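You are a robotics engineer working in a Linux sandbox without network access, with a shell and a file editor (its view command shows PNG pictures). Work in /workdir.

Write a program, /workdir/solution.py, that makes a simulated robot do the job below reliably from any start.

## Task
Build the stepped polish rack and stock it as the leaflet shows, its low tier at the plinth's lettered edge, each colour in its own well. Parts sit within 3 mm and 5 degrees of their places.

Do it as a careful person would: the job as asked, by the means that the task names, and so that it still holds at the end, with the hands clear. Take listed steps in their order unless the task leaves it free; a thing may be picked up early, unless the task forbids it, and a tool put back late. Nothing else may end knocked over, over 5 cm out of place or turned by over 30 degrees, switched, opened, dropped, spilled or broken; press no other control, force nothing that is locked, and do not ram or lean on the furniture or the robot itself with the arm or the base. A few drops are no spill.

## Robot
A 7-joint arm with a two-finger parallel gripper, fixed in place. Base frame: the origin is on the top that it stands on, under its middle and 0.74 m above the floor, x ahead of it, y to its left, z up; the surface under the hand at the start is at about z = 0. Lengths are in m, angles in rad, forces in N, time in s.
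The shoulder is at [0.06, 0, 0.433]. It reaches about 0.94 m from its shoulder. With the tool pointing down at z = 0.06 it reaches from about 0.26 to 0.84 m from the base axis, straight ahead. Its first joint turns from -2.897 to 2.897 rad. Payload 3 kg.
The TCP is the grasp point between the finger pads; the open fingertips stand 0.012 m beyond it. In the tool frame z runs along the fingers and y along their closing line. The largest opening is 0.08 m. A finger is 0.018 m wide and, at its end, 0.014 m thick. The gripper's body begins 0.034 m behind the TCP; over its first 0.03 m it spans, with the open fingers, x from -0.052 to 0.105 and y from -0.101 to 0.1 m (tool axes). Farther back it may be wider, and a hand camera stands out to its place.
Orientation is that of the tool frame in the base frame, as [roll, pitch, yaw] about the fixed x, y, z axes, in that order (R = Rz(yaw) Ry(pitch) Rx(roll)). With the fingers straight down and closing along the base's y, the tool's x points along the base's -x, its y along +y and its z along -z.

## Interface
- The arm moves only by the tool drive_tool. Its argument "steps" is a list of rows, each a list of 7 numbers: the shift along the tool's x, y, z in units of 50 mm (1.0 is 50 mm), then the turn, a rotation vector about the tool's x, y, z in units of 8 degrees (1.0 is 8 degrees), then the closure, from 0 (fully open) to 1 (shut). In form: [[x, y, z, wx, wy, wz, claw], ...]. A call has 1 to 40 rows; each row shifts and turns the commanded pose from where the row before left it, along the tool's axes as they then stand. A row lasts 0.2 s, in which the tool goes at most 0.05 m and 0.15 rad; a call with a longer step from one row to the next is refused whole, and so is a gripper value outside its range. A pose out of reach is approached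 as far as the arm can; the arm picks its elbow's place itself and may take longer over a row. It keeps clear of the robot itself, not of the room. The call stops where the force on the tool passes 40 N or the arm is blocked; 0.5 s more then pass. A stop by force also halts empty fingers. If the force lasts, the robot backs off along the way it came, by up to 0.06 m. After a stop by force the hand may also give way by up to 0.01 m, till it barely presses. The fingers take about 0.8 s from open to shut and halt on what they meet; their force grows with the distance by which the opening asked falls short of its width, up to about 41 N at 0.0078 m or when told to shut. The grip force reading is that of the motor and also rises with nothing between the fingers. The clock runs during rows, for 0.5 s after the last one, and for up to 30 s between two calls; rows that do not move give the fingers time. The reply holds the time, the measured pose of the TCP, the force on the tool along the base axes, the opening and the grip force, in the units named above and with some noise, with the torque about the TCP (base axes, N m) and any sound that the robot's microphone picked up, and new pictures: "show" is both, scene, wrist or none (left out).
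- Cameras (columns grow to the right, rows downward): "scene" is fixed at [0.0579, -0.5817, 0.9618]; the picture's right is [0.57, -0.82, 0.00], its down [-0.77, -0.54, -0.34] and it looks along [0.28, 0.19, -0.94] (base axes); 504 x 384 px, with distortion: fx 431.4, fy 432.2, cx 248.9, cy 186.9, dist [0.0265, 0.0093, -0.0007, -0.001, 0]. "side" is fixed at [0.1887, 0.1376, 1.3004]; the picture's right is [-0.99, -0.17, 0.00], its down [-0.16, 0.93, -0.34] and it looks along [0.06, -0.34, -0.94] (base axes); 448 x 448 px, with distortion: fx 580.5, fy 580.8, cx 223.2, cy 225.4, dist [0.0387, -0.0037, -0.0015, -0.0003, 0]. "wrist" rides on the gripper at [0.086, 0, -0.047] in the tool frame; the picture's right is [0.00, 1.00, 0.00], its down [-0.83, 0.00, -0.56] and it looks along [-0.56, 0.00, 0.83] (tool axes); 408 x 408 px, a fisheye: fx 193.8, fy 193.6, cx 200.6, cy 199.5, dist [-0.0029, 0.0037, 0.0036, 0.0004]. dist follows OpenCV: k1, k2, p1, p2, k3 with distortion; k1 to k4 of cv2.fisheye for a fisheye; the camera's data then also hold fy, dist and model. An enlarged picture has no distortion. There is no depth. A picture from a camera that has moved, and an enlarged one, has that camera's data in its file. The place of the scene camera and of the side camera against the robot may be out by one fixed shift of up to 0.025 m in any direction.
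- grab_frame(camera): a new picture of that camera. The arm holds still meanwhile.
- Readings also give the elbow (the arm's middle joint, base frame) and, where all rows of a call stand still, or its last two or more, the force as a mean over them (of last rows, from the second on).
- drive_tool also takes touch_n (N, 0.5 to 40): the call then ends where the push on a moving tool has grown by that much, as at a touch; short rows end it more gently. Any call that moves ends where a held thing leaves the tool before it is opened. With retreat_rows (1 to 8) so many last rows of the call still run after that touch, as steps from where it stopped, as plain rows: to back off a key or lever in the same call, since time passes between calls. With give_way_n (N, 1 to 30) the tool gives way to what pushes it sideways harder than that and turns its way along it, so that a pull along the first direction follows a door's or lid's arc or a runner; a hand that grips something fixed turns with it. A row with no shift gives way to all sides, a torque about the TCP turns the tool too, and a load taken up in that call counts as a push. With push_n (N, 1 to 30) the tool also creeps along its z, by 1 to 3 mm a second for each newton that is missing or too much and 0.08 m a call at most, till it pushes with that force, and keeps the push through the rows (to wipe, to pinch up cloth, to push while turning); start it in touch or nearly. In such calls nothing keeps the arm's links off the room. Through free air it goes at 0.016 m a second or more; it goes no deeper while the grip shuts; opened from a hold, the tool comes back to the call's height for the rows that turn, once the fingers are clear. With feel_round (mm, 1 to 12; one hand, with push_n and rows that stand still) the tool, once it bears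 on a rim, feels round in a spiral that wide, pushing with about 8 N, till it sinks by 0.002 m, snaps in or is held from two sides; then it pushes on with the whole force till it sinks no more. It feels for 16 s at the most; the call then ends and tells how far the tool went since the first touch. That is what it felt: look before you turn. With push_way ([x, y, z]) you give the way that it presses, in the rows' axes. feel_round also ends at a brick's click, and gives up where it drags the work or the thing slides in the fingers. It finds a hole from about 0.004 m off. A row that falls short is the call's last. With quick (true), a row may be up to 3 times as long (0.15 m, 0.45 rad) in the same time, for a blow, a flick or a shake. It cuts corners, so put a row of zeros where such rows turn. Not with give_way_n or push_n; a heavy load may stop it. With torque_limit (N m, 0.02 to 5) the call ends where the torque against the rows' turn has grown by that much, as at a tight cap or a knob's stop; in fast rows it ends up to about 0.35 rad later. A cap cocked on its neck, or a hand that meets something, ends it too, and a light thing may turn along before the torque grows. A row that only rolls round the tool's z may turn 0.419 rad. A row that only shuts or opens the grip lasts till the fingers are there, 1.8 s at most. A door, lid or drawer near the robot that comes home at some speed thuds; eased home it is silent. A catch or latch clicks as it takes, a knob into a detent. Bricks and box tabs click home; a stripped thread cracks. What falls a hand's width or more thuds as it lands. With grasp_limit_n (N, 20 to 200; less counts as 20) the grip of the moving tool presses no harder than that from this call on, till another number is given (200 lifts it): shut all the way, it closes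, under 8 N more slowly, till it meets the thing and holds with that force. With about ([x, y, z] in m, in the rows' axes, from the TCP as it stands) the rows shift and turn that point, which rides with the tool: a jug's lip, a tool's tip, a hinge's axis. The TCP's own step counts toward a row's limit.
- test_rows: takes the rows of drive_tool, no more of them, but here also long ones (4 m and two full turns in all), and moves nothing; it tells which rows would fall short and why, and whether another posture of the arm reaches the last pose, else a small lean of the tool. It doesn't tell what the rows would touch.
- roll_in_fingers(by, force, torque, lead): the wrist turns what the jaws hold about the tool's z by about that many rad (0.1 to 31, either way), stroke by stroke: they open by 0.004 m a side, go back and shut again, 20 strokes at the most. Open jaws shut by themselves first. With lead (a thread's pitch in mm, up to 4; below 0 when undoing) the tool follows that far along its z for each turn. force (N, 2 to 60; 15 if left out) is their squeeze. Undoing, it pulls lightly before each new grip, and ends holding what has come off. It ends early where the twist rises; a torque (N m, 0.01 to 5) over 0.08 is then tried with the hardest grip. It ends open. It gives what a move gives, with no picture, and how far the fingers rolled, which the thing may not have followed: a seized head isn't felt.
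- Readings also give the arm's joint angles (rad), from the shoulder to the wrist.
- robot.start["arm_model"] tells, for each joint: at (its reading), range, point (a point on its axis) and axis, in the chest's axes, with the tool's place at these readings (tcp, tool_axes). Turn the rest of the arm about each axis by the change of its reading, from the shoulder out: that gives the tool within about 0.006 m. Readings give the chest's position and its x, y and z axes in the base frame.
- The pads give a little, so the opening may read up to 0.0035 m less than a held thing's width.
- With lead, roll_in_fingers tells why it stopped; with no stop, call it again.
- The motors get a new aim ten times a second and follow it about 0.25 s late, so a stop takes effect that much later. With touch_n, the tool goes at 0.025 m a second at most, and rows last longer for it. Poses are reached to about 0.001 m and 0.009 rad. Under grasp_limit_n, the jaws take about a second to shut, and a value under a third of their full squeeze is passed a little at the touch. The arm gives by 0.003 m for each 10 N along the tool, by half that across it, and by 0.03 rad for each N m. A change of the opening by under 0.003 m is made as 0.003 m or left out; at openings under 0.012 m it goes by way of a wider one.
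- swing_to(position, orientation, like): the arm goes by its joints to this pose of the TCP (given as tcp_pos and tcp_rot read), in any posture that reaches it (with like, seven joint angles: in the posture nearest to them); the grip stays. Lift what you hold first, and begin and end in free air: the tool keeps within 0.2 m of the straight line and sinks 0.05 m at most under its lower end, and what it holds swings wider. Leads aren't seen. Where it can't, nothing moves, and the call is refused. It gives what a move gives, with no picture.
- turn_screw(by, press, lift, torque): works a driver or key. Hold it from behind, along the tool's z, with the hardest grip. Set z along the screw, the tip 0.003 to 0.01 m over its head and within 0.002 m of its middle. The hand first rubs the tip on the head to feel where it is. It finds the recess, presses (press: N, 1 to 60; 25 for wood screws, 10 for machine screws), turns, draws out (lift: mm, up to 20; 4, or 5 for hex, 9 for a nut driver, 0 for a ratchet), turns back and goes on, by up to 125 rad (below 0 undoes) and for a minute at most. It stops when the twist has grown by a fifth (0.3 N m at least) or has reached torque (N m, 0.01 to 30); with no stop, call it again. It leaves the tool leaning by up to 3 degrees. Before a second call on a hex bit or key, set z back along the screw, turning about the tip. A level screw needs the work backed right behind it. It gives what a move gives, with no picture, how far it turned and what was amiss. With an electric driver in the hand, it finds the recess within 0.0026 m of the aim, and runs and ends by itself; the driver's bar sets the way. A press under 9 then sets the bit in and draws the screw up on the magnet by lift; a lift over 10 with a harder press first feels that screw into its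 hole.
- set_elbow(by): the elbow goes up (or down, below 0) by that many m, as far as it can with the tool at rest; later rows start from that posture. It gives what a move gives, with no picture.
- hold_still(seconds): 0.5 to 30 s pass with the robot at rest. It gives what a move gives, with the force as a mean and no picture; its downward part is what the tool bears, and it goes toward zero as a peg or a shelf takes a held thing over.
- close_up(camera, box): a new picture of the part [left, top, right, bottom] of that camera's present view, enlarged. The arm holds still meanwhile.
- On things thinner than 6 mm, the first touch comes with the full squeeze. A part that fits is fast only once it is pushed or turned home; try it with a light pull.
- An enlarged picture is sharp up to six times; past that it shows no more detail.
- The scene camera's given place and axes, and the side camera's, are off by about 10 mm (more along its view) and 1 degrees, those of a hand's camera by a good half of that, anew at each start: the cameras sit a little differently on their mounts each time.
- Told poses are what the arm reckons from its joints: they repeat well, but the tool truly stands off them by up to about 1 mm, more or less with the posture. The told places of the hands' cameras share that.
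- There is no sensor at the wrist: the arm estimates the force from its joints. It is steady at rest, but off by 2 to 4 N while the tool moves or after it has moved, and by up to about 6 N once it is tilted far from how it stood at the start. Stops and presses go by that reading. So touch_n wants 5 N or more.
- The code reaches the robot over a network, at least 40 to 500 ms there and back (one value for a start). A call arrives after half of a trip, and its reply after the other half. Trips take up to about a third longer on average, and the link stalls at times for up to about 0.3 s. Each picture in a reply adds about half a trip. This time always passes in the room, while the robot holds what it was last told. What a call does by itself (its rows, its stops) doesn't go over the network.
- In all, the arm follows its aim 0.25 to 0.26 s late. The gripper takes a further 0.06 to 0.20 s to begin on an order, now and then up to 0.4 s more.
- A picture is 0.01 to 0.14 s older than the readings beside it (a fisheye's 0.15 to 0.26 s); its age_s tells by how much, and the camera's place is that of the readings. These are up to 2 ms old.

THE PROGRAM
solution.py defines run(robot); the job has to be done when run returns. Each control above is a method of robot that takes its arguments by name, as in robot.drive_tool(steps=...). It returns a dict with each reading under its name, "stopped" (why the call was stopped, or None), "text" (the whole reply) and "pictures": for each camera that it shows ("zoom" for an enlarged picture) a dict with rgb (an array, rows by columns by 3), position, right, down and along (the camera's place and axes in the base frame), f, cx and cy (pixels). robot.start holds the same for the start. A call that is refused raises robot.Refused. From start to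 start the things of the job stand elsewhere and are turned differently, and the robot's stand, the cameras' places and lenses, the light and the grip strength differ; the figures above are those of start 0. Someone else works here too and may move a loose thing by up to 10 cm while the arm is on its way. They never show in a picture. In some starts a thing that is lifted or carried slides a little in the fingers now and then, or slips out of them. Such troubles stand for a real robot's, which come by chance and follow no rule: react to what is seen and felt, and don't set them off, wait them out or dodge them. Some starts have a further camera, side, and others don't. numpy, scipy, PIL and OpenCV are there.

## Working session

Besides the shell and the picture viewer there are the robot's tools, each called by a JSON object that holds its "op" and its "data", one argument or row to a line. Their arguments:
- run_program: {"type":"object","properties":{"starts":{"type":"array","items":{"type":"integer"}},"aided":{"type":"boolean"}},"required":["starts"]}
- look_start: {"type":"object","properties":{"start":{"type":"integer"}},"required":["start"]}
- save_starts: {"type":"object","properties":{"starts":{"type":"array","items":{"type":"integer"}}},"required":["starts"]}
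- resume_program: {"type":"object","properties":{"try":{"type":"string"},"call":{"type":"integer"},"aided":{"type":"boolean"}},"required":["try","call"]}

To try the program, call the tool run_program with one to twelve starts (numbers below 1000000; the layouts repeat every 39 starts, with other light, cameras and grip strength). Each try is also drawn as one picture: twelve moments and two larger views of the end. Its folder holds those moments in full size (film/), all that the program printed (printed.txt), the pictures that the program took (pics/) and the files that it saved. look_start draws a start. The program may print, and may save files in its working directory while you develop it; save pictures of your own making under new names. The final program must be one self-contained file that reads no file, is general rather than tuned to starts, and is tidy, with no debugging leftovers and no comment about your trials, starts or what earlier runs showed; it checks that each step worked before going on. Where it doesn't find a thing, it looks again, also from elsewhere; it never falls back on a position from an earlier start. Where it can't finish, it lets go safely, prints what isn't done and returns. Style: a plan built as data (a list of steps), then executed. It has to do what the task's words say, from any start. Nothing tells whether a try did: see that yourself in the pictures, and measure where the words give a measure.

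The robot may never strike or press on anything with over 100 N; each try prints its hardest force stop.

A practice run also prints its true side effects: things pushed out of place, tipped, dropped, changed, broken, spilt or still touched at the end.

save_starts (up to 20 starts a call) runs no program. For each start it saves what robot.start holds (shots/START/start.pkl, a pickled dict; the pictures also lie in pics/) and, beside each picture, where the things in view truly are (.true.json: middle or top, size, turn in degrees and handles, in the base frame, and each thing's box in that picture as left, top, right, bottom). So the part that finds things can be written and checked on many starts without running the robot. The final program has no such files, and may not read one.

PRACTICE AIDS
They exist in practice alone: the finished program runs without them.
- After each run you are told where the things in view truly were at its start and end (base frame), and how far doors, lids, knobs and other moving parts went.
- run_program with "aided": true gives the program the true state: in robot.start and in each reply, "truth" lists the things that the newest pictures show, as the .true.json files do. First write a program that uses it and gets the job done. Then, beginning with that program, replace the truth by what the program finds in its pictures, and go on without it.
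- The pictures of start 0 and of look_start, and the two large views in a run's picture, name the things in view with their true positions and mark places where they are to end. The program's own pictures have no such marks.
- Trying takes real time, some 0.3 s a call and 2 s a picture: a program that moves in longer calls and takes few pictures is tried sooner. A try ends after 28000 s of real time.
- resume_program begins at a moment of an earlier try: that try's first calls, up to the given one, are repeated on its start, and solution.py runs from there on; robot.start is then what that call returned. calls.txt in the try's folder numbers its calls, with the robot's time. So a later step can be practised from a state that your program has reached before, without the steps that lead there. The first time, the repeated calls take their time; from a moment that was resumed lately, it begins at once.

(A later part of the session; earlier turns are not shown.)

View /workdir/view/a.png

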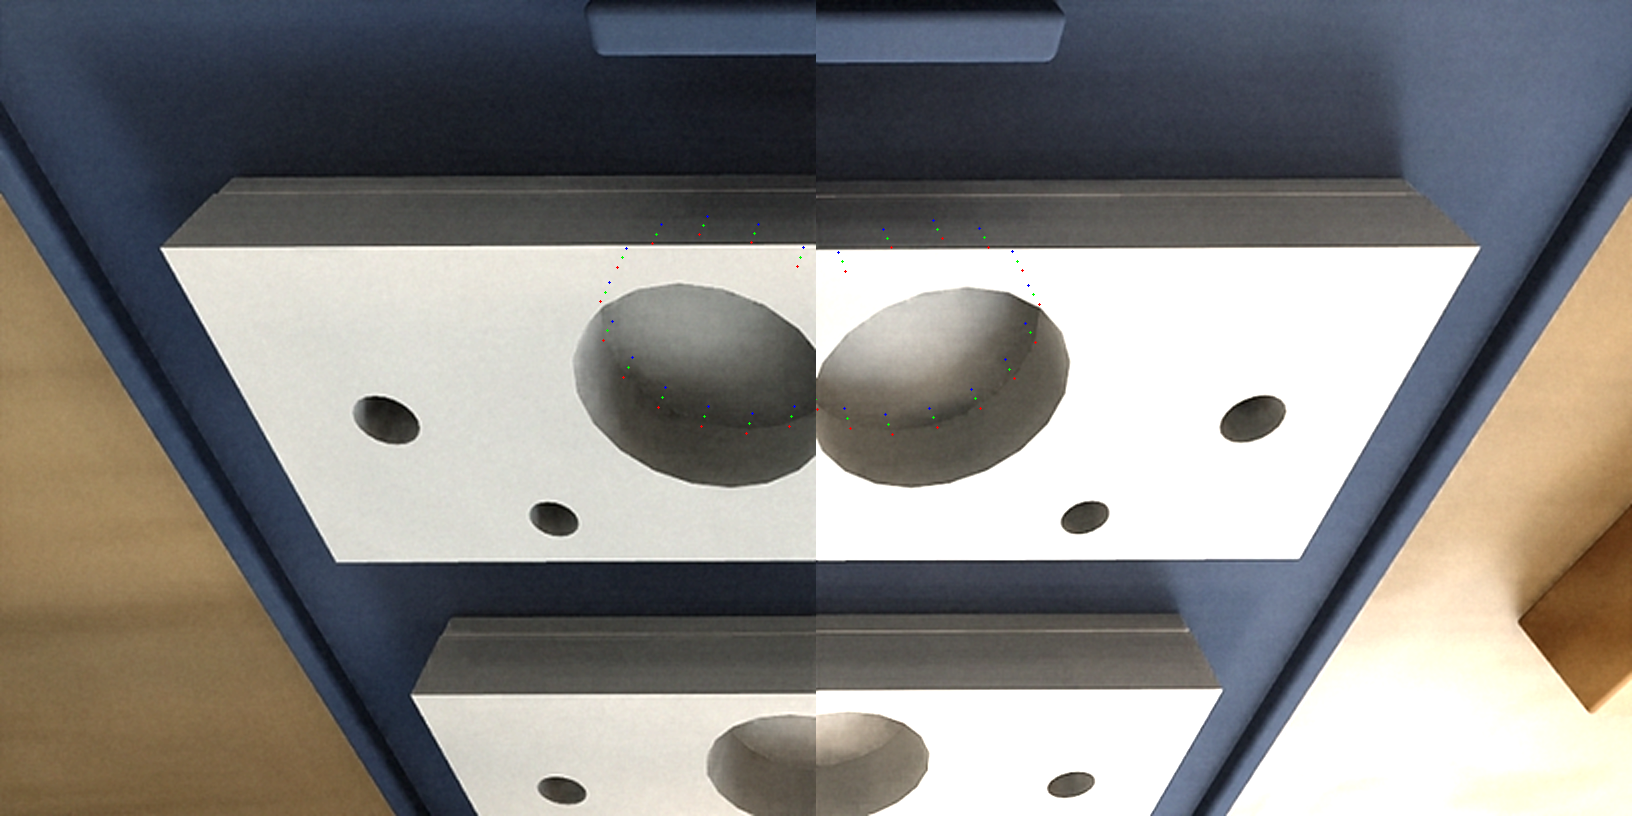

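```bash
cd /workdir; ls; wc -l src/*.py dev/*.py; cat src/a_geometry.py src/b_shapes.py
```

```text
dev
pics
runs
shots
solution.py
src
start0
view
    82 src/a_geometry.py
   181 src/b_shapes.py
   242 src/c_vision.py
   127 src/d_finding.py
   217 src/e_arm.py
    73 src/f_control.py
    77 src/g_plan.py
    87 src/h_bench.py
   131 src/i_routes.py
   224 src/j_job.py
  1441 dev/_sol.py
    10 dev/build.py
     4 dev/devsol.py
    57 dev/dims.py
    60 dev/dims2.py
    24 dev/lab.py
    12 dev/mont.py
    31 dev/show.py
    11 dev/t1.py
    13 dev/t10.py
    42 dev/t11.py
    12 dev/t12.py
    20 dev/t13.py
    19 dev/t2.py
    20 dev/t3.py
    18 dev/t4.py
    20 dev/t5.py
    31 dev/t6.py
    21 dev/t7.py
    21 dev/t8.py
    20 dev/t9.py
    54 dev/util.py
    53 dev/wrap.py
    27 dev/x0.py
  3482 total
import itertools
import math
from dataclasses import dataclass, field

import cv2
import numpy as np
from scipy import ndimage
from scipy.spatial.transform import Rotation

MM = 0.001
DEG = math.pi / 180
EX, EY, EZ = np.eye(3)


# ---------------------------------------------------------------- rigid poses

def shift(x=0.0, y=0.0, z=0.0):
    pose = np.eye(4)
    pose[:3, 3] = x, y, z
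    return pose


def turn(rotvec):
    pose = np.eye(4)
    pose[:3, :3] = cv2.Rodrigues(np.asarray(rotvec, float))[0]
    return pose


def level(x, y, z, yaw):
    return shift(x, y, z) @ turn(EZ * yaw)


def inverse(pose):
    out = np.eye(4)
    out[:3, :3] = pose[:3, :3].T
    out[:3, 3] = -pose[:3, :3].T @ pose[:3, 3]
    return out


def carry(pose, points):
    return np.asarray(points, float) @ pose[:3, :3].T + pose[:3, 3]


def nudge(six):
    """The small motion made of a shift and a rotation vector."""
    return shift(*six[:3]) @ turn(six[3:])


def offset(pose, other):
    """Shift and rotation vector that lead from pose to other, in the axes of pose."""
    step = inverse(pose) @ other
    return np.r_[step[:3, 3], Rotation.from_matrix(step[:3, :3]).as_rotvec()]


def gap(pose, other):
    six = offset(pose, other)
    return np.linalg.norm(six[:3]), np.linalg.norm(six[3:])


def yaw_of(pose):
    return math.atan2(pose[1, 0], pose[0, 0])


def unit(vectors):
    return vectors / (np.linalg.norm(vectors, axis=-1, keepdims=True) + 1e-12)


def dot(a, b):
    return np.sum(a * b, axis=-1)


def heading(angle):
    return np.array([math.cos(angle), math.sin(angle), 0.0])


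def wrap(angle):
    return (angle + math.pi) % (2 * math.pi) - math.pi


def box(x, y, z):
    """A box given by its three ranges, as its low and its high corner."""
    return np.sort(np.array([x, y, z], float).T, axis=0)


# ---------------------------------------------------------------- the parts

class Shape:
    """A thing in its own axes: boxes that enclose it, boxes that block the view, and the edges it is known by."""

    def __init__(self, name, solids, screens=None):
        self.name = name
        self.solids = solids
        self.screens = solids if screens is None else screens
        self.samples = np.zeros((0, 16))
        self.patches = []
        self.rests = [np.eye(4)]
        self.corners = np.array([corner for solid in solids for corner in itertools.product(*solid.T)])
        self.middle = (self.corners.min(0) + self.corners.max(0)) / 2

    def patch(self, points, tone, weight):
        """Points that show this tone, or with a weight below zero, that lie beside the thing and don't."""
        self.patches += [(np.array(point, float), tone, weight / len(points)) for point in points]

    def _add(self, points, tangents, outward=0.0, bright=0.0, radius=0.0, weight=1.0, rounded=0.0, tinted=0.0):
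        rows = np.zeros((len(points), 16))
        rows[:, 0:3], rows[:, 3:6], rows[:, 6:9], rows[:, 9:12] = points, tangents, outward, bright
        rows[:, 12:] = radius, weight, rounded, tinted
        self.samples = np.vstack([self.samples, rows])

    def line(self, start, end, spacing=2.5 * MM, **kind):
        start, end = np.array(start, float), np.array(end, float)
        count = max(2, round(np.linalg.norm(end - start) / spacing))
        shares = (np.arange(count)[:, None] + 0.5) / count
        self._add(start + shares * (end - start), unit(end - start), **kind)

    def rectangle(self, x, y, z, brighter=0.0, spacing=2.5 * MM, weight=1.0):
        """A level rectangle that is brighter inside (1), outside (-1) or either (0)."""
        for side, sign in ((0, 1), (1, -1)):
            self.line((x[0], y[side], z), (x[1], y[side], z), spacing, bright=EY * sign * brighter, weight=weight)
            self.line((x[side], y[0], z), (x[side], y[1], z), spacing, bright=EX * sign * brighter, weight=weight)

    def ring(self, centre, radius, count, brighter=0.0, **kind):
        angles = (np.arange(count) + 0.5) * 2 * math.pi / count
        spokes = np.c_[np.cos(angles), np.sin(angles), np.zeros(count)]
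        self._add(np.array(centre) + radius * spokes, np.cross(EZ, spokes), bright=-brighter * spokes, **kind)

    def tube(self, start, end, radius, spacing=2.5 * MM, **kind):
        """The two outlines of a cylinder."""
        for flank in (1.0, -1.0):
            self.line(start, end, spacing, radius=radius, rounded=flank, **kind)

    def bevel(self, start, end, face, other, radius, **kind):
        """An eased edge between two faces with these normals."""
        corner = np.array(face, float) + other
        self.line(start - radius * corner, end - radius * corner, outward=unit(corner), radius=radius, **kind)

    def edges(self, eye):
        """Points, tangents, brighter sides, weights and tint flags of the edges as seen from eye."""
        rows = self.samples
        centres, tangents, outward = rows[:, 0:3], rows[:, 3:6], rows[:, 6:9]
        radius, weight, flank = rows[:, 12:13], rows[:, 13], rows[:, 14:15]
        sideways = unit(np.cross(tangents, centres - eye))
        facing = dot(sideways, outward)[:, None]
        crease = (flank == 0) & (radius > 0) & (np.abs(facing) < math.sqrt(0.5))
        normal = np.where(crease, outward, sideways * np.where(flank == 0, np.sign(facing), flank))
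        weight = np.where(crease[:, 0], 0.15 * weight, weight)
        return centres + radius * normal, tangents, rows[:, 9:12], weight, rows[:, 15] > 0


# The kit's measures. Each part has its origin in the middle of its foot, x along the rack and y towards its back.
PLINTH_X, PLINTH_Y, PLINTH_TOP = 106 * MM, 86 * MM, 19 * MM
SIDE_X, SLOT_X, SLOT_Y, SLOT_DEPTH = 85 * MM, 5.5 * MM, 75.5 * MM, 12 * MM
SIDE_HALF, STEP_RUN, STEP_TOPS = 5 * MM, 50 * MM, (34 * MM, 69 * MM, 104 * MM)
PIN_RADIUS, PIN_HEIGHT = 3 * MM, 12 * MM
TIER_X, TIER_Y, TIER_TOP = 100 * MM, 23.5 * MM, 15 * MM
LEG_X, LEG_Y, LEG_DEPTH = 70 * MM, -16 * MM, 10 * MM
WELL_X, WELL_Y, WELL_RADIUS, WELL_DEPTH = 47 * MM, 4 * MM, 14.6 * MM, 10 * MM
BAR_HEIGHT, BAR_RADIUS = 34.5 * MM, 2.4 * MM
BOTTLE_RADIUS, CAP_RADIUS, CAP_FOOT, CAP_TOP = 14 * MM, 7.5 * MM, 42 * MM, 68 * MM
TRAY_FLOOR = 8 * MM
LEAFLET_HALF, LEAFLET_LENGTH, LEAFLET_SLOPE = 0.21, 0.31, 60 * DEG


def slab(x, y, z):
    return box((-x, x), (-y, y), z)


def circle(radius, z, count):
    return np.array([radius * heading(2 * math.pi * k / count) + z * EZ for k in range(count)])


def plinth_shape():
    shape = Shape("plinth", [slab(PLINTH_X, PLINTH_Y, (0, PLINTH_TOP))])
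    shape.rectangle((-PLINTH_X, PLINTH_X), (-PLINTH_Y, PLINTH_Y), PLINTH_TOP, weight=0.5)
    for x in (-SIDE_X, SIDE_X):
        shape.rectangle((x - SLOT_X, x + SLOT_X), (-SLOT_Y, SLOT_Y), PLINTH_TOP, brighter=-1)
    return shape


def pin_foot(step):
    return np.array([0, (step - 1) * STEP_RUN, STEP_TOPS[step]])


def side_shape():
    back, eased = 1.5 * STEP_RUN, 0.7 * MM
    boards = [box((-SIDE_HALF, SIDE_HALF), ((k - 1.5) * STEP_RUN, back), (0, top)) for k, top in enumerate(STEP_TOPS)]
    pins = [slab(PIN_RADIUS, PIN_RADIUS, (0, PIN_HEIGHT)) + pin_foot(k) for k in range(3)]
    shape = Shape("side", boards + pins, boards)
    corners = [(-back, 0.012, -EY)]
    for k, top in enumerate(STEP_TOPS):
        corners += [((k - 1.5) * STEP_RUN, top, EZ), ((k - 0.5) * STEP_RUN, top, -EY if k < 2 else EY)]
        shape.tube(pin_foot(k) + EZ * MM, pin_foot(k) + EZ * 10 * MM, PIN_RADIUS, spacing=1.5 * MM, tinted=1)
        nose = np.array([0, (k - 1.5) * STEP_RUN, top])
        shape.bevel(nose - 4 * MM * EX, nose + 4 * MM * EX, EZ, -EY, eased, spacing=1.5 * MM)
    corners.append((back, 0.004, EY))
    for (y0, z0, face), (y1, z1, _) in zip(corners, corners[1:]):
        for sign in (1, -1):
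            start, end = np.array([[sign * SIDE_HALF, y0, z0], [sign * SIDE_HALF, y1, z1]])
            trim = 2 * MM * unit(end - start)
            shape.bevel(start + trim, end - trim, sign * EX, face, eased)
    crest = np.array([0, back, STEP_TOPS[2]])
    shape.bevel(crest - 4 * MM * EX, crest + 4 * MM * EX, EZ, EY, eased, spacing=1.5 * MM)
    shape.patch([pin_foot(k) + y * EY for k in range(3) for y in (-0.017, 0.017)], "wood", 0.4)
    shape.patch([(0, y, 0.01) for y in (-0.068, -0.05, 0.05, 0.068)], "wood", 0.3)
    shape.patch([(x, y, 0.01) for x in (-0.014, 0.014) for y in (-0.085, -0.06, 0.085)], "wood", -0.4)
    return shape


def tier_shape():
    shape = Shape("tier", [slab(TIER_X, TIER_Y, (0, TIER_TOP))])
    shape.rectangle((-TIER_X, TIER_X), (-TIER_Y, TIER_Y), TIER_TOP, brighter=1)
    for sign in (1, -1):
        shape.ring((sign * SIDE_X, 0, TIER_TOP), 3.5 * MM, 16, brighter=-1)
        shape.ring((sign * LEG_X, LEG_Y, TIER_TOP), 2.9 * MM, 16, brighter=-1)
    for x in (-WELL_X, 0, WELL_X):
        shape.ring((x, WELL_Y, TIER_TOP), WELL_RADIUS, 32, brighter=-1)
    return shape


def rail_shape():
    bar = slab(LEG_X + BAR_RADIUS, BAR_RADIUS, (BAR_HEIGHT - BAR_RADIUS, BAR_HEIGHT + BAR_RADIUS))
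    legs = [slab(BAR_RADIUS, BAR_RADIUS, (0, BAR_HEIGHT)) + x * EX for x in (-LEG_X, LEG_X)]
    shape = Shape("rail", [bar] + legs, [])
    shape.tube((7 * MM - LEG_X, 0, BAR_HEIGHT), (LEG_X - 7 * MM, 0, BAR_HEIGHT), BAR_RADIUS, tinted=1)
    for x in (-LEG_X, LEG_X):
        shape.tube((x, 0, 12 * MM), (x, 0, 28 * MM), BAR_RADIUS, spacing=1.5 * MM, tinted=1)
    along = np.linspace(4 * MM - LEG_X, LEG_X - 4 * MM, 12)
    shape.patch([(x, 0, BAR_HEIGHT) for x in along], "brass", 1.0)
    shape.patch([(x, y, BAR_HEIGHT) for x in along[1::2] for y in (-0.009, 0.009)], "brass", -1.0)
    return shape


def bottle_shape():
    def boxes(share):
        return [slab(share * BOTTLE_RADIUS, share * BOTTLE_RADIUS, (0, CAP_FOOT)),
                slab(share * CAP_RADIUS, share * CAP_RADIUS, (CAP_FOOT, CAP_TOP))]

    shape = Shape("bottle", boxes(0.95), boxes(0.72))
    shape.tube((0, 0, 4 * MM), (0, 0, 34 * MM), BOTTLE_RADIUS, spacing=1.5 * MM)
    shape.tube((0, 0, CAP_FOOT + 2 * MM), (0, 0, CAP_TOP - 2 * MM), CAP_RADIUS, spacing=1.5 * MM)
    shape.ring((0, 0, CAP_TOP), 5.8 * MM, 24)
    shape.patch(np.vstack([circle(0.010, 0.01, 6), circle(0.010, 0.03, 6)]), "polish", 1.0)
    shape.patch(np.vstack([circle(0.022, 0.01, 8), circle(0.022, 0.03, 8)]), "polish", -1.0)
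    shape.patch(np.vstack([circle(0.005, 0.05, 4), circle(0.005, 0.058, 4)]), "white", 0.25)
    shape.rests.append(shift(z=BOTTLE_RADIUS) @ turn(EX * 90 * DEG))
    return shape


def leaflet_shape():
    half, length = LEAFLET_HALF, LEAFLET_LENGTH
    shape = Shape("leaflet", [box((-half, half), (0, length), (-0.01, 0))])
    shape.line((-half, 0, 0), (half, 0, 0), 4 * MM, bright=EY)
    for sign in (1, -1):
        shape.line((sign * half, 0, 0), (sign * half, 0.6 * length, 0), 6 * MM, bright=-sign * EX)
    across = np.linspace(0.008 - half, half - 0.008, 8)
    shape.patch([(x, y, 0) for x in across for y in (0.008, 0.12)], "white", 0.4)
    shape.patch([(x, -0.016, 0) for x in across] + [(x, 0.01, 0) for x in across[[0, -1]] * 1.12], "white", -0.4)
    shape.rests = [turn(EX * LEAFLET_SLOPE)]
    return shape


PLINTH, SIDE, TIER, RAIL, BOTTLE = plinth_shape(), side_shape(), tier_shape(), rail_shape(), bottle_shape()
LEAFLET = leaflet_shape()
```

```bash
cd /workdir; cat src/c_vision.py src/d_finding.py
```

```text
# ---------------------------------------------------------------- pictures

MOUNT = shift(0.0858, 0, -0.0474) @ np.array(
    [[0, -0.8271, -0.5620, 0], [1, 0, 0, 0], [0, -0.5620, 0.8271, 0], [0, 0, 0, 1]])


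def hand_outline(opening):
    """Boxes in the tool's axes that hide things from the hand camera."""
    boxes = [box((-0.04, 0.0185), (-0.11, 0.11), (-0.1, -0.034))]
    for sign in (1, -1):
        inner = opening / 2 - 0.002
        boxes.append(box((-0.011, 0.011), (sign * inner, sign * (inner + 0.018)), (-0.012, 0.014)))
        boxes.append(box((-0.012, 0.012), (sign * (inner + 0.002), sign * (inner + 0.024)), (-0.022, -0.006)))
        boxes.append(box((-0.013, 0.013), (sign * (inner + 0.002), sign * (inner + 0.03)), (-0.05, -0.016)))
    return boxes


def hidden(points, eye, boxes, slack=0.0):
    """Which points lie behind any of the boxes, as seen from eye."""
    if not len(boxes) or not len(points):
        return np.zeros(len(points), bool)
    boxes = np.array(boxes)
    way = points - eye
    way = np.where(np.abs(way) < 1e-9, 1e-9, way)[:, None]
    low, high = (boxes[:, 0] + slack - eye) / way, (boxes[:, 1] - slack - eye) / way
    enter, leave = np.minimum(low, high).max(2), np.maximum(low, high).min(2)
    return ((enter < leave) & (enter < 1) & (leave > 0)).any(1)


class View:
    """One picture of the hand camera; mount is the shared correction of that camera's told pose."""

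    def __init__(self, picture, opening, mount):
        axes = np.array([picture["right"], picture["down"], picture["along"]], float).T
        left, _, right = np.linalg.svd(axes)
        self.told = shift(*picture["position"])
        self.told[:3, :3] = left @ right
        self.tool = self.told @ inverse(MOUNT)
        self.mount = mount
        self.sag = np.eye(4)
        self.rgb = np.asarray(picture["rgb"])
        self.image = self.rgb.astype(np.float32)
        self.size = np.array(self.rgb.shape[1::-1])
        self.focal = np.array([picture["f"], picture.get("fy", picture["f"])], float)
        self.centre = np.array([picture["cx"], picture["cy"]], float) - 0.5
        self.bend = np.array(picture["dist"], float) if picture.get("model") == "fisheye" else None
        self.hand = hand_outline(opening)

    @property
    def pose(self):
        return self.told @ self.sag @ self.mount.pose

    def _spread(self, angle):
        return 1 + np.polyval(np.r_[self.bend[::-1], 0], angle ** 2)

    def pixels(self, points):
        local = carry(inverse(self.pose), points)
        if self.bend is None:
            flat = local[..., :2] / np.maximum(local[..., 2:], 1e-6)
        else:
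            across = np.linalg.norm(local[..., :2], axis=-1, keepdims=True) + 1e-12
            angle = np.arctan2(across, local[..., 2:])
            flat = local[..., :2] / across * angle * self._spread(np.minimum(angle, 1.3))
        return flat * self.focal + self.centre

    def rays(self, pixels):
        """Unit directions in the camera's axes."""
        flat = (np.asarray(pixels, float) - self.centre) / self.focal
        if self.bend is None:
            return unit(np.concatenate([flat, np.ones_like(flat[..., :1])], -1))
        spread = np.linalg.norm(flat, axis=-1, keepdims=True) + 1e-12
        angle = spread
        for _ in range(5):
            angle = spread / self._spread(angle)
        return np.concatenate([flat / spread * np.sin(angle), np.cos(angle)], -1)

    def framed(self, pixels, border=3):
        inside = ((pixels > border) & (pixels < self.size - 1 - border)).all(-1)
        if self.bend is not None:
            inside &= np.linalg.norm(pixels - self.centre, axis=-1) < 0.515 * self.size[0] - border
        return inside

    def sees(self, points, bodies=()):
        """Which points are in the picture and hidden neither by the hand nor by the bodies."""
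        seen = self.framed(self.pixels(points))
        eye = self.pose[:3, 3]
        screens = [(self.tool, self.hand, 0.0)] + [(b.pose, b.shape.screens, 0.5 * MM) for b in bodies]
        for pose, boxes, slack in screens:
            back = inverse(pose)
            seen[seen] = ~hidden(carry(back, points[seen]), carry(back, eye), boxes, slack)
        return seen

    def colours(self, pixels):
        flat = pixels.reshape(-1, 2).astype(np.float32)
        padded = np.resize(flat, (-(-len(flat) // 512), 512, 2))
        found = cv2.remap(self.image, padded, None, cv2.INTER_LINEAR, borderMode=cv2.BORDER_REPLICATE)
        return found.reshape(-1, 3)[:len(flat)].reshape(*pixels.shape[:-1], 3)


# ---------------------------------------------------------------- fitting edges

@dataclass(eq=False)
class Body:
    shape: Shape
    pose: np.ndarray
    colour: str = ""
    support: float = 0.0
    evidence: float = 0.0

    @property
    def place(self):
        return carry(self.pose, self.shape.middle)


@dataclass(eq=False)
class Freedom:
    """Bodies that move as one about a frame, and how far (six deviations in its axes) they may."""
    bodies: list
    frame: np.ndarray
    spread: np.ndarray
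    moved: np.ndarray = field(default_factory=lambda: np.zeros(6))


def trace(view, body, scene, reach):
    """Looks for the body's edges within reach (m) of where they should be in the view."""
    eye = view.pose[:3, 3]
    points, tangents, bright, weight, tinted = body.shape.edges(carry(inverse(body.pose), eye))
    points, tangents, bright = carry(body.pose, points), tangents @ body.pose[:3, :3].T, bright @ body.pose[:3, :3].T
    sight = unit(points - eye)
    keep = view.sees(points, scene) & (np.abs(dot(sight, tangents)) < 0.985)
    if keep.sum() < 3:
        return None
    points, tangents, bright, weight, tinted, sight = (a[keep] for a in (points, tangents, bright, weight, tinted, sight))
    at = view.pixels(points)
    along = unit(view.pixels(points + 0.1 * MM * tangents) - at)
    across = along[:, ::-1] * (1, -1)
    scale = np.abs(dot(view.pixels(points + 0.1 * MM * unit(np.cross(sight, tangents))) - at, across)) / (0.1 * MM)
    polarity = np.sign(dot(view.pixels(points + 0.1 * MM * bright) - at, across))
    window = np.clip(reach * scale, 1.5, 30)
    steps = np.arange(-math.ceil(window.max()) - 4, math.ceil(window.max()) + 4.1, 0.5)
    spots = at[:, None] + steps[:, None] * across[:, None]
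    stride = np.clip(0.5 * MM * scale, 0.6, 2.5)[:, None, None] * along[:, None]
    profile = sum(view.colours(spots + k * stride) for k in (-1, 0, 1)) / 3
    slope = 2 * ndimage.gaussian_filter1d(profile, 1.8, axis=1, order=1, mode="nearest")
    middle = np.abs(steps) <= 3
    slope /= profile[:, middle].mean((1, 2))[:, None, None] + 15
    tint = np.linalg.norm(slope - slope.mean(2, keepdims=True), axis=2)
    light = slope.mean(2) * polarity[:, None]
    strength = np.where(polarity[:, None] != 0, light, np.hypot(slope.mean(2), 1.5 * tint))
    strength = np.where(tinted[:, None], np.hypot(0.25 * slope.mean(2), 2 * tint), strength)
    peaks = (strength >= np.roll(strength, 1, 1)) & (strength > np.roll(strength, -1, 1))
    peaks &= (np.abs(steps) <= window[:, None]) & view.framed(spots, 1)
    merit = peaks * np.maximum(strength, 0) ** 0.7 * np.exp(-0.7 * (steps / window[:, None]) ** 2)
    rows, best = np.arange(len(points)), np.clip(merit.argmax(1), 1, len(steps) - 2)
    before, top, after = (strength[rows, best + k] for k in (-1, 0, 1))
    found = steps[best] + 0.25 * (before - after) / np.minimum(before - 2 * top + after, -1e-9)
    clear = np.clip((top - 0.012) / 0.05, 0, 1) * (merit.max(1) > 0)
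    found = np.where(clear > 0, found, 0.0)
    planes = unit(np.cross(view.rays(at + found[:, None] * across) @ view.pose[:3, :3].T, tangents))
    return dict(points=points, planes=planes, miss=dot(planes, points - eye), scale=scale,
                weight=weight, clear=clear, at=at, found=at + found[:, None] * across, keep=keep)


def _lever(edges, frame):
    """How the misses change as the points make a small motion in the axes of frame."""
    moment = np.cross(edges["points"] - frame[:3, 3], edges["planes"])
    return np.c_[edges["planes"] @ frame[:3, :3], moment @ frame[:3, :3]]


def fit(freedoms, views, scene=(), reaches=(4, 2.5, 1.5, 1, 0.7), mount=None):
    """Moves the bodies till their edges lie on those in the views; with mount, calibrates the camera too."""
    moving = [b for f in freedoms for b in f.bodies]
    scene = moving + [b for b in scene if b not in moving]
    stations = []
    if mount is not None:
        for view in views:
            if not any(gap(view.told, group[0].told)[0] < MM for group in stations):
                stations.append([v for v in views if gap(view.told, v.told)[0] < MM])
    size = 6 * (len(freedoms) + (len(stations) + 1 if mount is not None else 0))
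    for reach in np.array(reaches) * MM:
        traced = [(i, b, v, trace(v, b, scene, reach)) for i, f in enumerate(freedoms) for b in f.bodies for v in views]
        traced = [t for t in traced if t[3] is not None]
        if not traced:
            break
        levers = []
        for i, _, view, edges in traced:
            lever = np.zeros((len(edges["miss"]), size))
            lever[:, 6 * i:6 * i + 6] = _lever(edges, freedoms[i].frame)
            if mount is not None:
                k = len(freedoms) + next(k for k, group in enumerate(stations) if view in group)
                lever[:, 6 * k:6 * k + 6] = lever[:, -6:] = -_lever(edges, view.pose)
            levers.append(lever)
        lever = np.vstack(levers)
        miss, scale, weight, clear = (np.concatenate([t[3][key] for t in traced]) for key in ("miss", "scale", "weight", "clear"))
        noise = np.hypot(0.3 / scale, 0.06 * MM)
        spread, moved = [f.spread for f in freedoms], [f.moved for f in freedoms]
        if mount is not None:
            spread += [STATION_SPREAD] * len(stations) + [MOUNT_SPREAD]
            moved += [offset(np.eye(4), group[0].sag) for group in stations] + [offset(np.eye(4), mount.pose)]
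        stiffness, moved = np.concatenate(spread) ** -2.0, np.concatenate(moved)
        step = np.zeros(size)
        for tolerance in (0.7, 0.45, 0.3, 0.2, 0.2):
            width = np.maximum(tolerance * reach, 1.5 * noise)
            trust = 0.15 * weight * clear / noise ** 2 / (1 + ((miss + lever @ step) / width) ** 2) ** 2
            weighted = lever.T * trust
            step = -np.linalg.solve(weighted @ lever + np.diag(stiffness), weighted @ miss + stiffness * moved)
        steps = step.reshape(-1, 6)
        for freedom, six in zip(freedoms, steps):
            motion = freedom.frame @ nudge(six) @ inverse(freedom.frame)
            freedom.frame, freedom.moved = motion @ freedom.frame, freedom.moved + six
            for body in freedom.bodies:
                body.pose = motion @ body.pose
        if mount is not None:
            mount.pose = mount.pose @ nudge(steps[-1])
            for group, six in zip(stations, steps[len(freedoms):]):
                for view in group:
                    view.sag = view.sag @ nudge(six)
    for body in moving:
        judge(body, views, scene)


def judge(body, views, scene):
    """Notes on the body how many edge samples should show, and the share of them that do."""
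    hits = total = 0.0
    for view in views:
        edges = trace(view, body, scene, 1.5 * MM)
        if edges is not None:
            close = np.abs(edges["miss"]) < np.maximum(0.5 * MM, 0.7 / edges["scale"])
            hits += np.sum(edges["weight"] * close * (edges["clear"] > 0.15))
            total += np.sum(edges["weight"])
    body.support, body.evidence = hits / (total + 3), total


def spread(shifts, turns):
    """Six deviations from shifts in mm and turns in degrees."""
    return np.r_[np.broadcast_to(shifts, 3) * MM, np.broadcast_to(turns, 3) * DEG]


STATION_SPREAD = spread(0.4, 0.06)
MOUNT_SPREAD = spread((5, 5, 9), 0.6)


# ---------------------------------------------------------------- finding things

# Tones by hue and its leeway (degrees), range of saturation, and range of log brightness against a tier's white.
TONES = {"red": (31, 11, (0.5, 9), (-9, 9)), "orange": (55, 8, (0.58, 9), (-9, 9)), "yellow": (83, 9, (0.46, 9), (-9, 9)),
         "green": (157, 22, (0.25, 9), (-9, 9)), "teal": (-154, 18, (0.28, 9), (-9, 9)), "blue": (-108, 15, (0.47, 9), (-9, 9)),
         "purple": (-59, 18, (0.28, 9), (-9, 9)), "pink": (3, 18, (0.17, 0.5), (-0.85, 9)), "black": (0, 999, (-9, 0.25), (-9, -1.2)),
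         "wood": (68, 14, (0.22, 9), (-9, 9)), "brass": (75, 14, (0.2, 9), (-0.9, 9)), "white": (0, 999, (-9, 0.17), (-0.6, 9))}
CELL = 2.5 * MM


def tone_of(rgb, name):
    """How well colours, with white at one, match a tone: from 0 to 1."""
    def within(value, limits, softness):
        return np.clip(0.5 + np.minimum(value - limits[0], limits[1] - value) / softness, 0, 1)

    hue, leeway, saturation, brightness = TONES[name]
    red, green, blue = np.moveaxis(np.log(rgb + 0.03), -1, 0)
    a, b = (red - green) / math.sqrt(2), (red + green - 2 * blue) / math.sqrt(6)
    return (within(wrap(np.arctan2(b, a) - hue * DEG) / DEG, (-leeway, leeway), 8) * within(np.hypot(a, b), saturation, 0.14)
            * within((red + green + blue) / 3, brightness, 0.35))


class Chart:
    """Views laid over one another on level planes, in a square of cells round a centre."""

    def __init__(self, views, centre, reach, white):
        self.views, self.white = views, np.float32(white)
        self.corner = np.asarray(centre[:2]) - reach
        self.count = int(2 * reach / CELL)
        self.layers, self.tones = {}, {}
        self.masks = []
        for view in views:
            pixels = np.stack(np.meshgrid(*(np.arange(1.5, side, 4) for side in view.size)), -1)
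            clear = view.sees(carry(view.pose, view.rays(pixels.reshape(-1, 2)))).reshape(pixels.shape[:2])
            clear = ndimage.binary_erosion(clear, border_value=1).astype(np.float32)
            self.masks.append(cv2.resize(clear, tuple(view.size)))

    def layer(self, z):
        """The views' colours and shares at this height, and the mean maps of their edges."""
        if z not in self.layers:
            steps = np.arange(self.count) * CELL
            points = np.stack(np.meshgrid(self.corner[0] + steps, self.corner[1] + steps, [z], indexing="ij"), -1)[:, :, 0]
            colours, shares, edges = [], [], []
            for view, mask in zip(self.views, self.masks):
                pixels = view.pixels(points).astype(np.float32)
                sight = view.pose[:3, 3] - points
                sharpness = np.minimum(view.focal[0] * CELL * sight[..., 2] / dot(sight, sight), 1.5).astype(np.float32)
                shares.append(cv2.remap(mask, pixels, None, cv2.INTER_LINEAR) * sharpness ** 2)
                smooth = cv2.GaussianBlur(view.image, (0, 0), max(0.3, 0.3 * view.focal[0] * CELL / sight[0, 0, 2]))
                colours.append(cv2.remap(smooth, pixels, None, cv2.INTER_LINEAR) / self.white)
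                logs = cv2.GaussianBlur(np.log(colours[-1] + 0.1), (0, 0), 0.6)
                gx, gy = np.gradient(logs, axis=(0, 1))
                lx, ly = gx.mean(2), gy.mean(2)
                xx, yy, xy = (gx * gx).mean(2), (gy * gy).mean(2), (gx * gy).mean(2)
                size, energy = np.sqrt(lx * lx + ly * ly + 0.1 ** 2), xx + yy + 0.05 ** 2
                edges.append(np.array([lx / size, ly / size, (xx - yy) / energy, 2 * xy / energy]))
            shares = np.array(shares) / (sum(shares) + 0.1)
            self.layers[z] = colours, shares, sum(s * e for s, e in zip(shares, edges))
        return self.layers[z]

    def tone(self, z, name):
        if (z, name) not in self.tones:
            colours, shares, _ = self.layer(z)
            self.tones[z, name] = sum(s * tone_of(c, name) for c, s in zip(colours, shares)).astype(np.float32)
        return self.tones[z, name]

    def sweep(self, shape, rest, colour, count):
        """The count likeliest poses of a shape that rests in this way, with their scores."""
        def height(point):
            return round((point[2] + TRAY_FLOOR / 2) / 0.004) * 0.004

        above = carry(inverse(rest), EZ * 10)
        points, tangents, bright, weight, _ = shape.edges(above)
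        keep = np.flatnonzero((np.abs(tangents @ rest[2, :3]) < 0.1) & ~hidden(points, above, shape.screens, 0.5 * MM))
        keep = keep[::max(1, len(keep) // 50)]
        worth = (0.3 if shape is BOTTLE else 0.6 if shape.patches else 1.0) * weight[keep] / weight[keep].sum()
        points, tangents, bright = carry(rest, points[keep]), tangents[keep] @ rest[:3, :3].T, bright[keep] @ rest[:3, :3].T
        patches = [(carry(rest, point), colour if tone == "polish" else tone, w) for point, tone, w in shape.patches]
        patches = [(point, self.tone(height(np.maximum(point, 0)), tone), w) for point, tone, w in patches]
        radius = np.linalg.norm(carry(rest, shape.corners)[:, :2], axis=1).max()
        yaws = [0.0] if radius < 0.02 else np.linspace(0, 2 * math.pi, int(2 * math.pi * radius / 0.006), endpoint=False)
        best, best_yaw = np.zeros((2, self.count, self.count), np.float32)
        for yaw in yaws:
            spun = turn(EZ * yaw)[:3, :3]
            terms = list(patches)
            for point, tangent, lit, w in zip(points, tangents @ spun.T, bright @ spun.T, worth):
                maps = self.layer(height(point))[2]
                if lit.any():
                    terms += [(point, maps[0], w * lit[0]), (point, maps[1], w * lit[1])]
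                else:
                    terms += [(point, maps[2], w * (tangent[1] ** 2 - tangent[0] ** 2)), (point, maps[3], -2 * w * tangent[0] * tangent[1])]
            score = np.zeros_like(best)
            for point, chart, w in terms:
                i, j = np.clip(np.round(spun[:2] @ point / CELL).astype(int), 1 - self.count, self.count - 1)
                part = score[max(0, -i):self.count - max(0, i), max(0, -j):self.count - max(0, j)]
                cv2.scaleAdd(chart[max(0, i):self.count + min(0, i), max(0, j):self.count + min(0, j)], float(w), part, part)
            best_yaw[score > best] = yaw
            best = np.maximum(best, score)
        peaks = np.argwhere((best == ndimage.maximum_filter(best, 13)) & (best > 0.1))
        peaks = sorted(map(tuple, peaks), key=lambda peak: -best[peak])[:count]
        return [(level(*(self.corner + np.array(peak) * CELL), 0, best_yaw[peak]) @ rest, float(best[peak])) for peak in peaks]


def upright(body, shifts, turns):
    """Lets a body move about the upright axes through its middle."""
    return Freedom([body], shift(*body.place), spread(shifts, turns))


def underside(shape, pose):
    """The height of what a shape rests on in this pose."""
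    rest = max(shape.rests, key=lambda rest: rest[2, :3] @ pose[2, :3])
    return carry(pose, shape.middle)[2] - carry(rest, shape.middle)[2]


def overlap(body, other):
    mine, theirs = (Solids([(b.pose, b.shape.solids)]) for b in (body, other))
    return mine.gap_to(theirs, np.eye(4)) < -5 * MM


def colour_share(bottle, views, scene, white):
    """How much of what shows of a bottle's belly has its colour."""
    points = carry(bottle.pose, np.vstack([circle(0.0105, z, 12) for z in (0.012, 0.026)]))
    screens = [b for b in scene if b is not bottle] + [Body(Shape("cap", BOTTLE.screens[1:]), bottle.pose)]
    shown = np.vstack([view.colours(view.pixels(points))[view.sees(points, screens)] for view in views])
    return tone_of(shown / white, bottle.colour).sum() / (len(shown) + 1)
```

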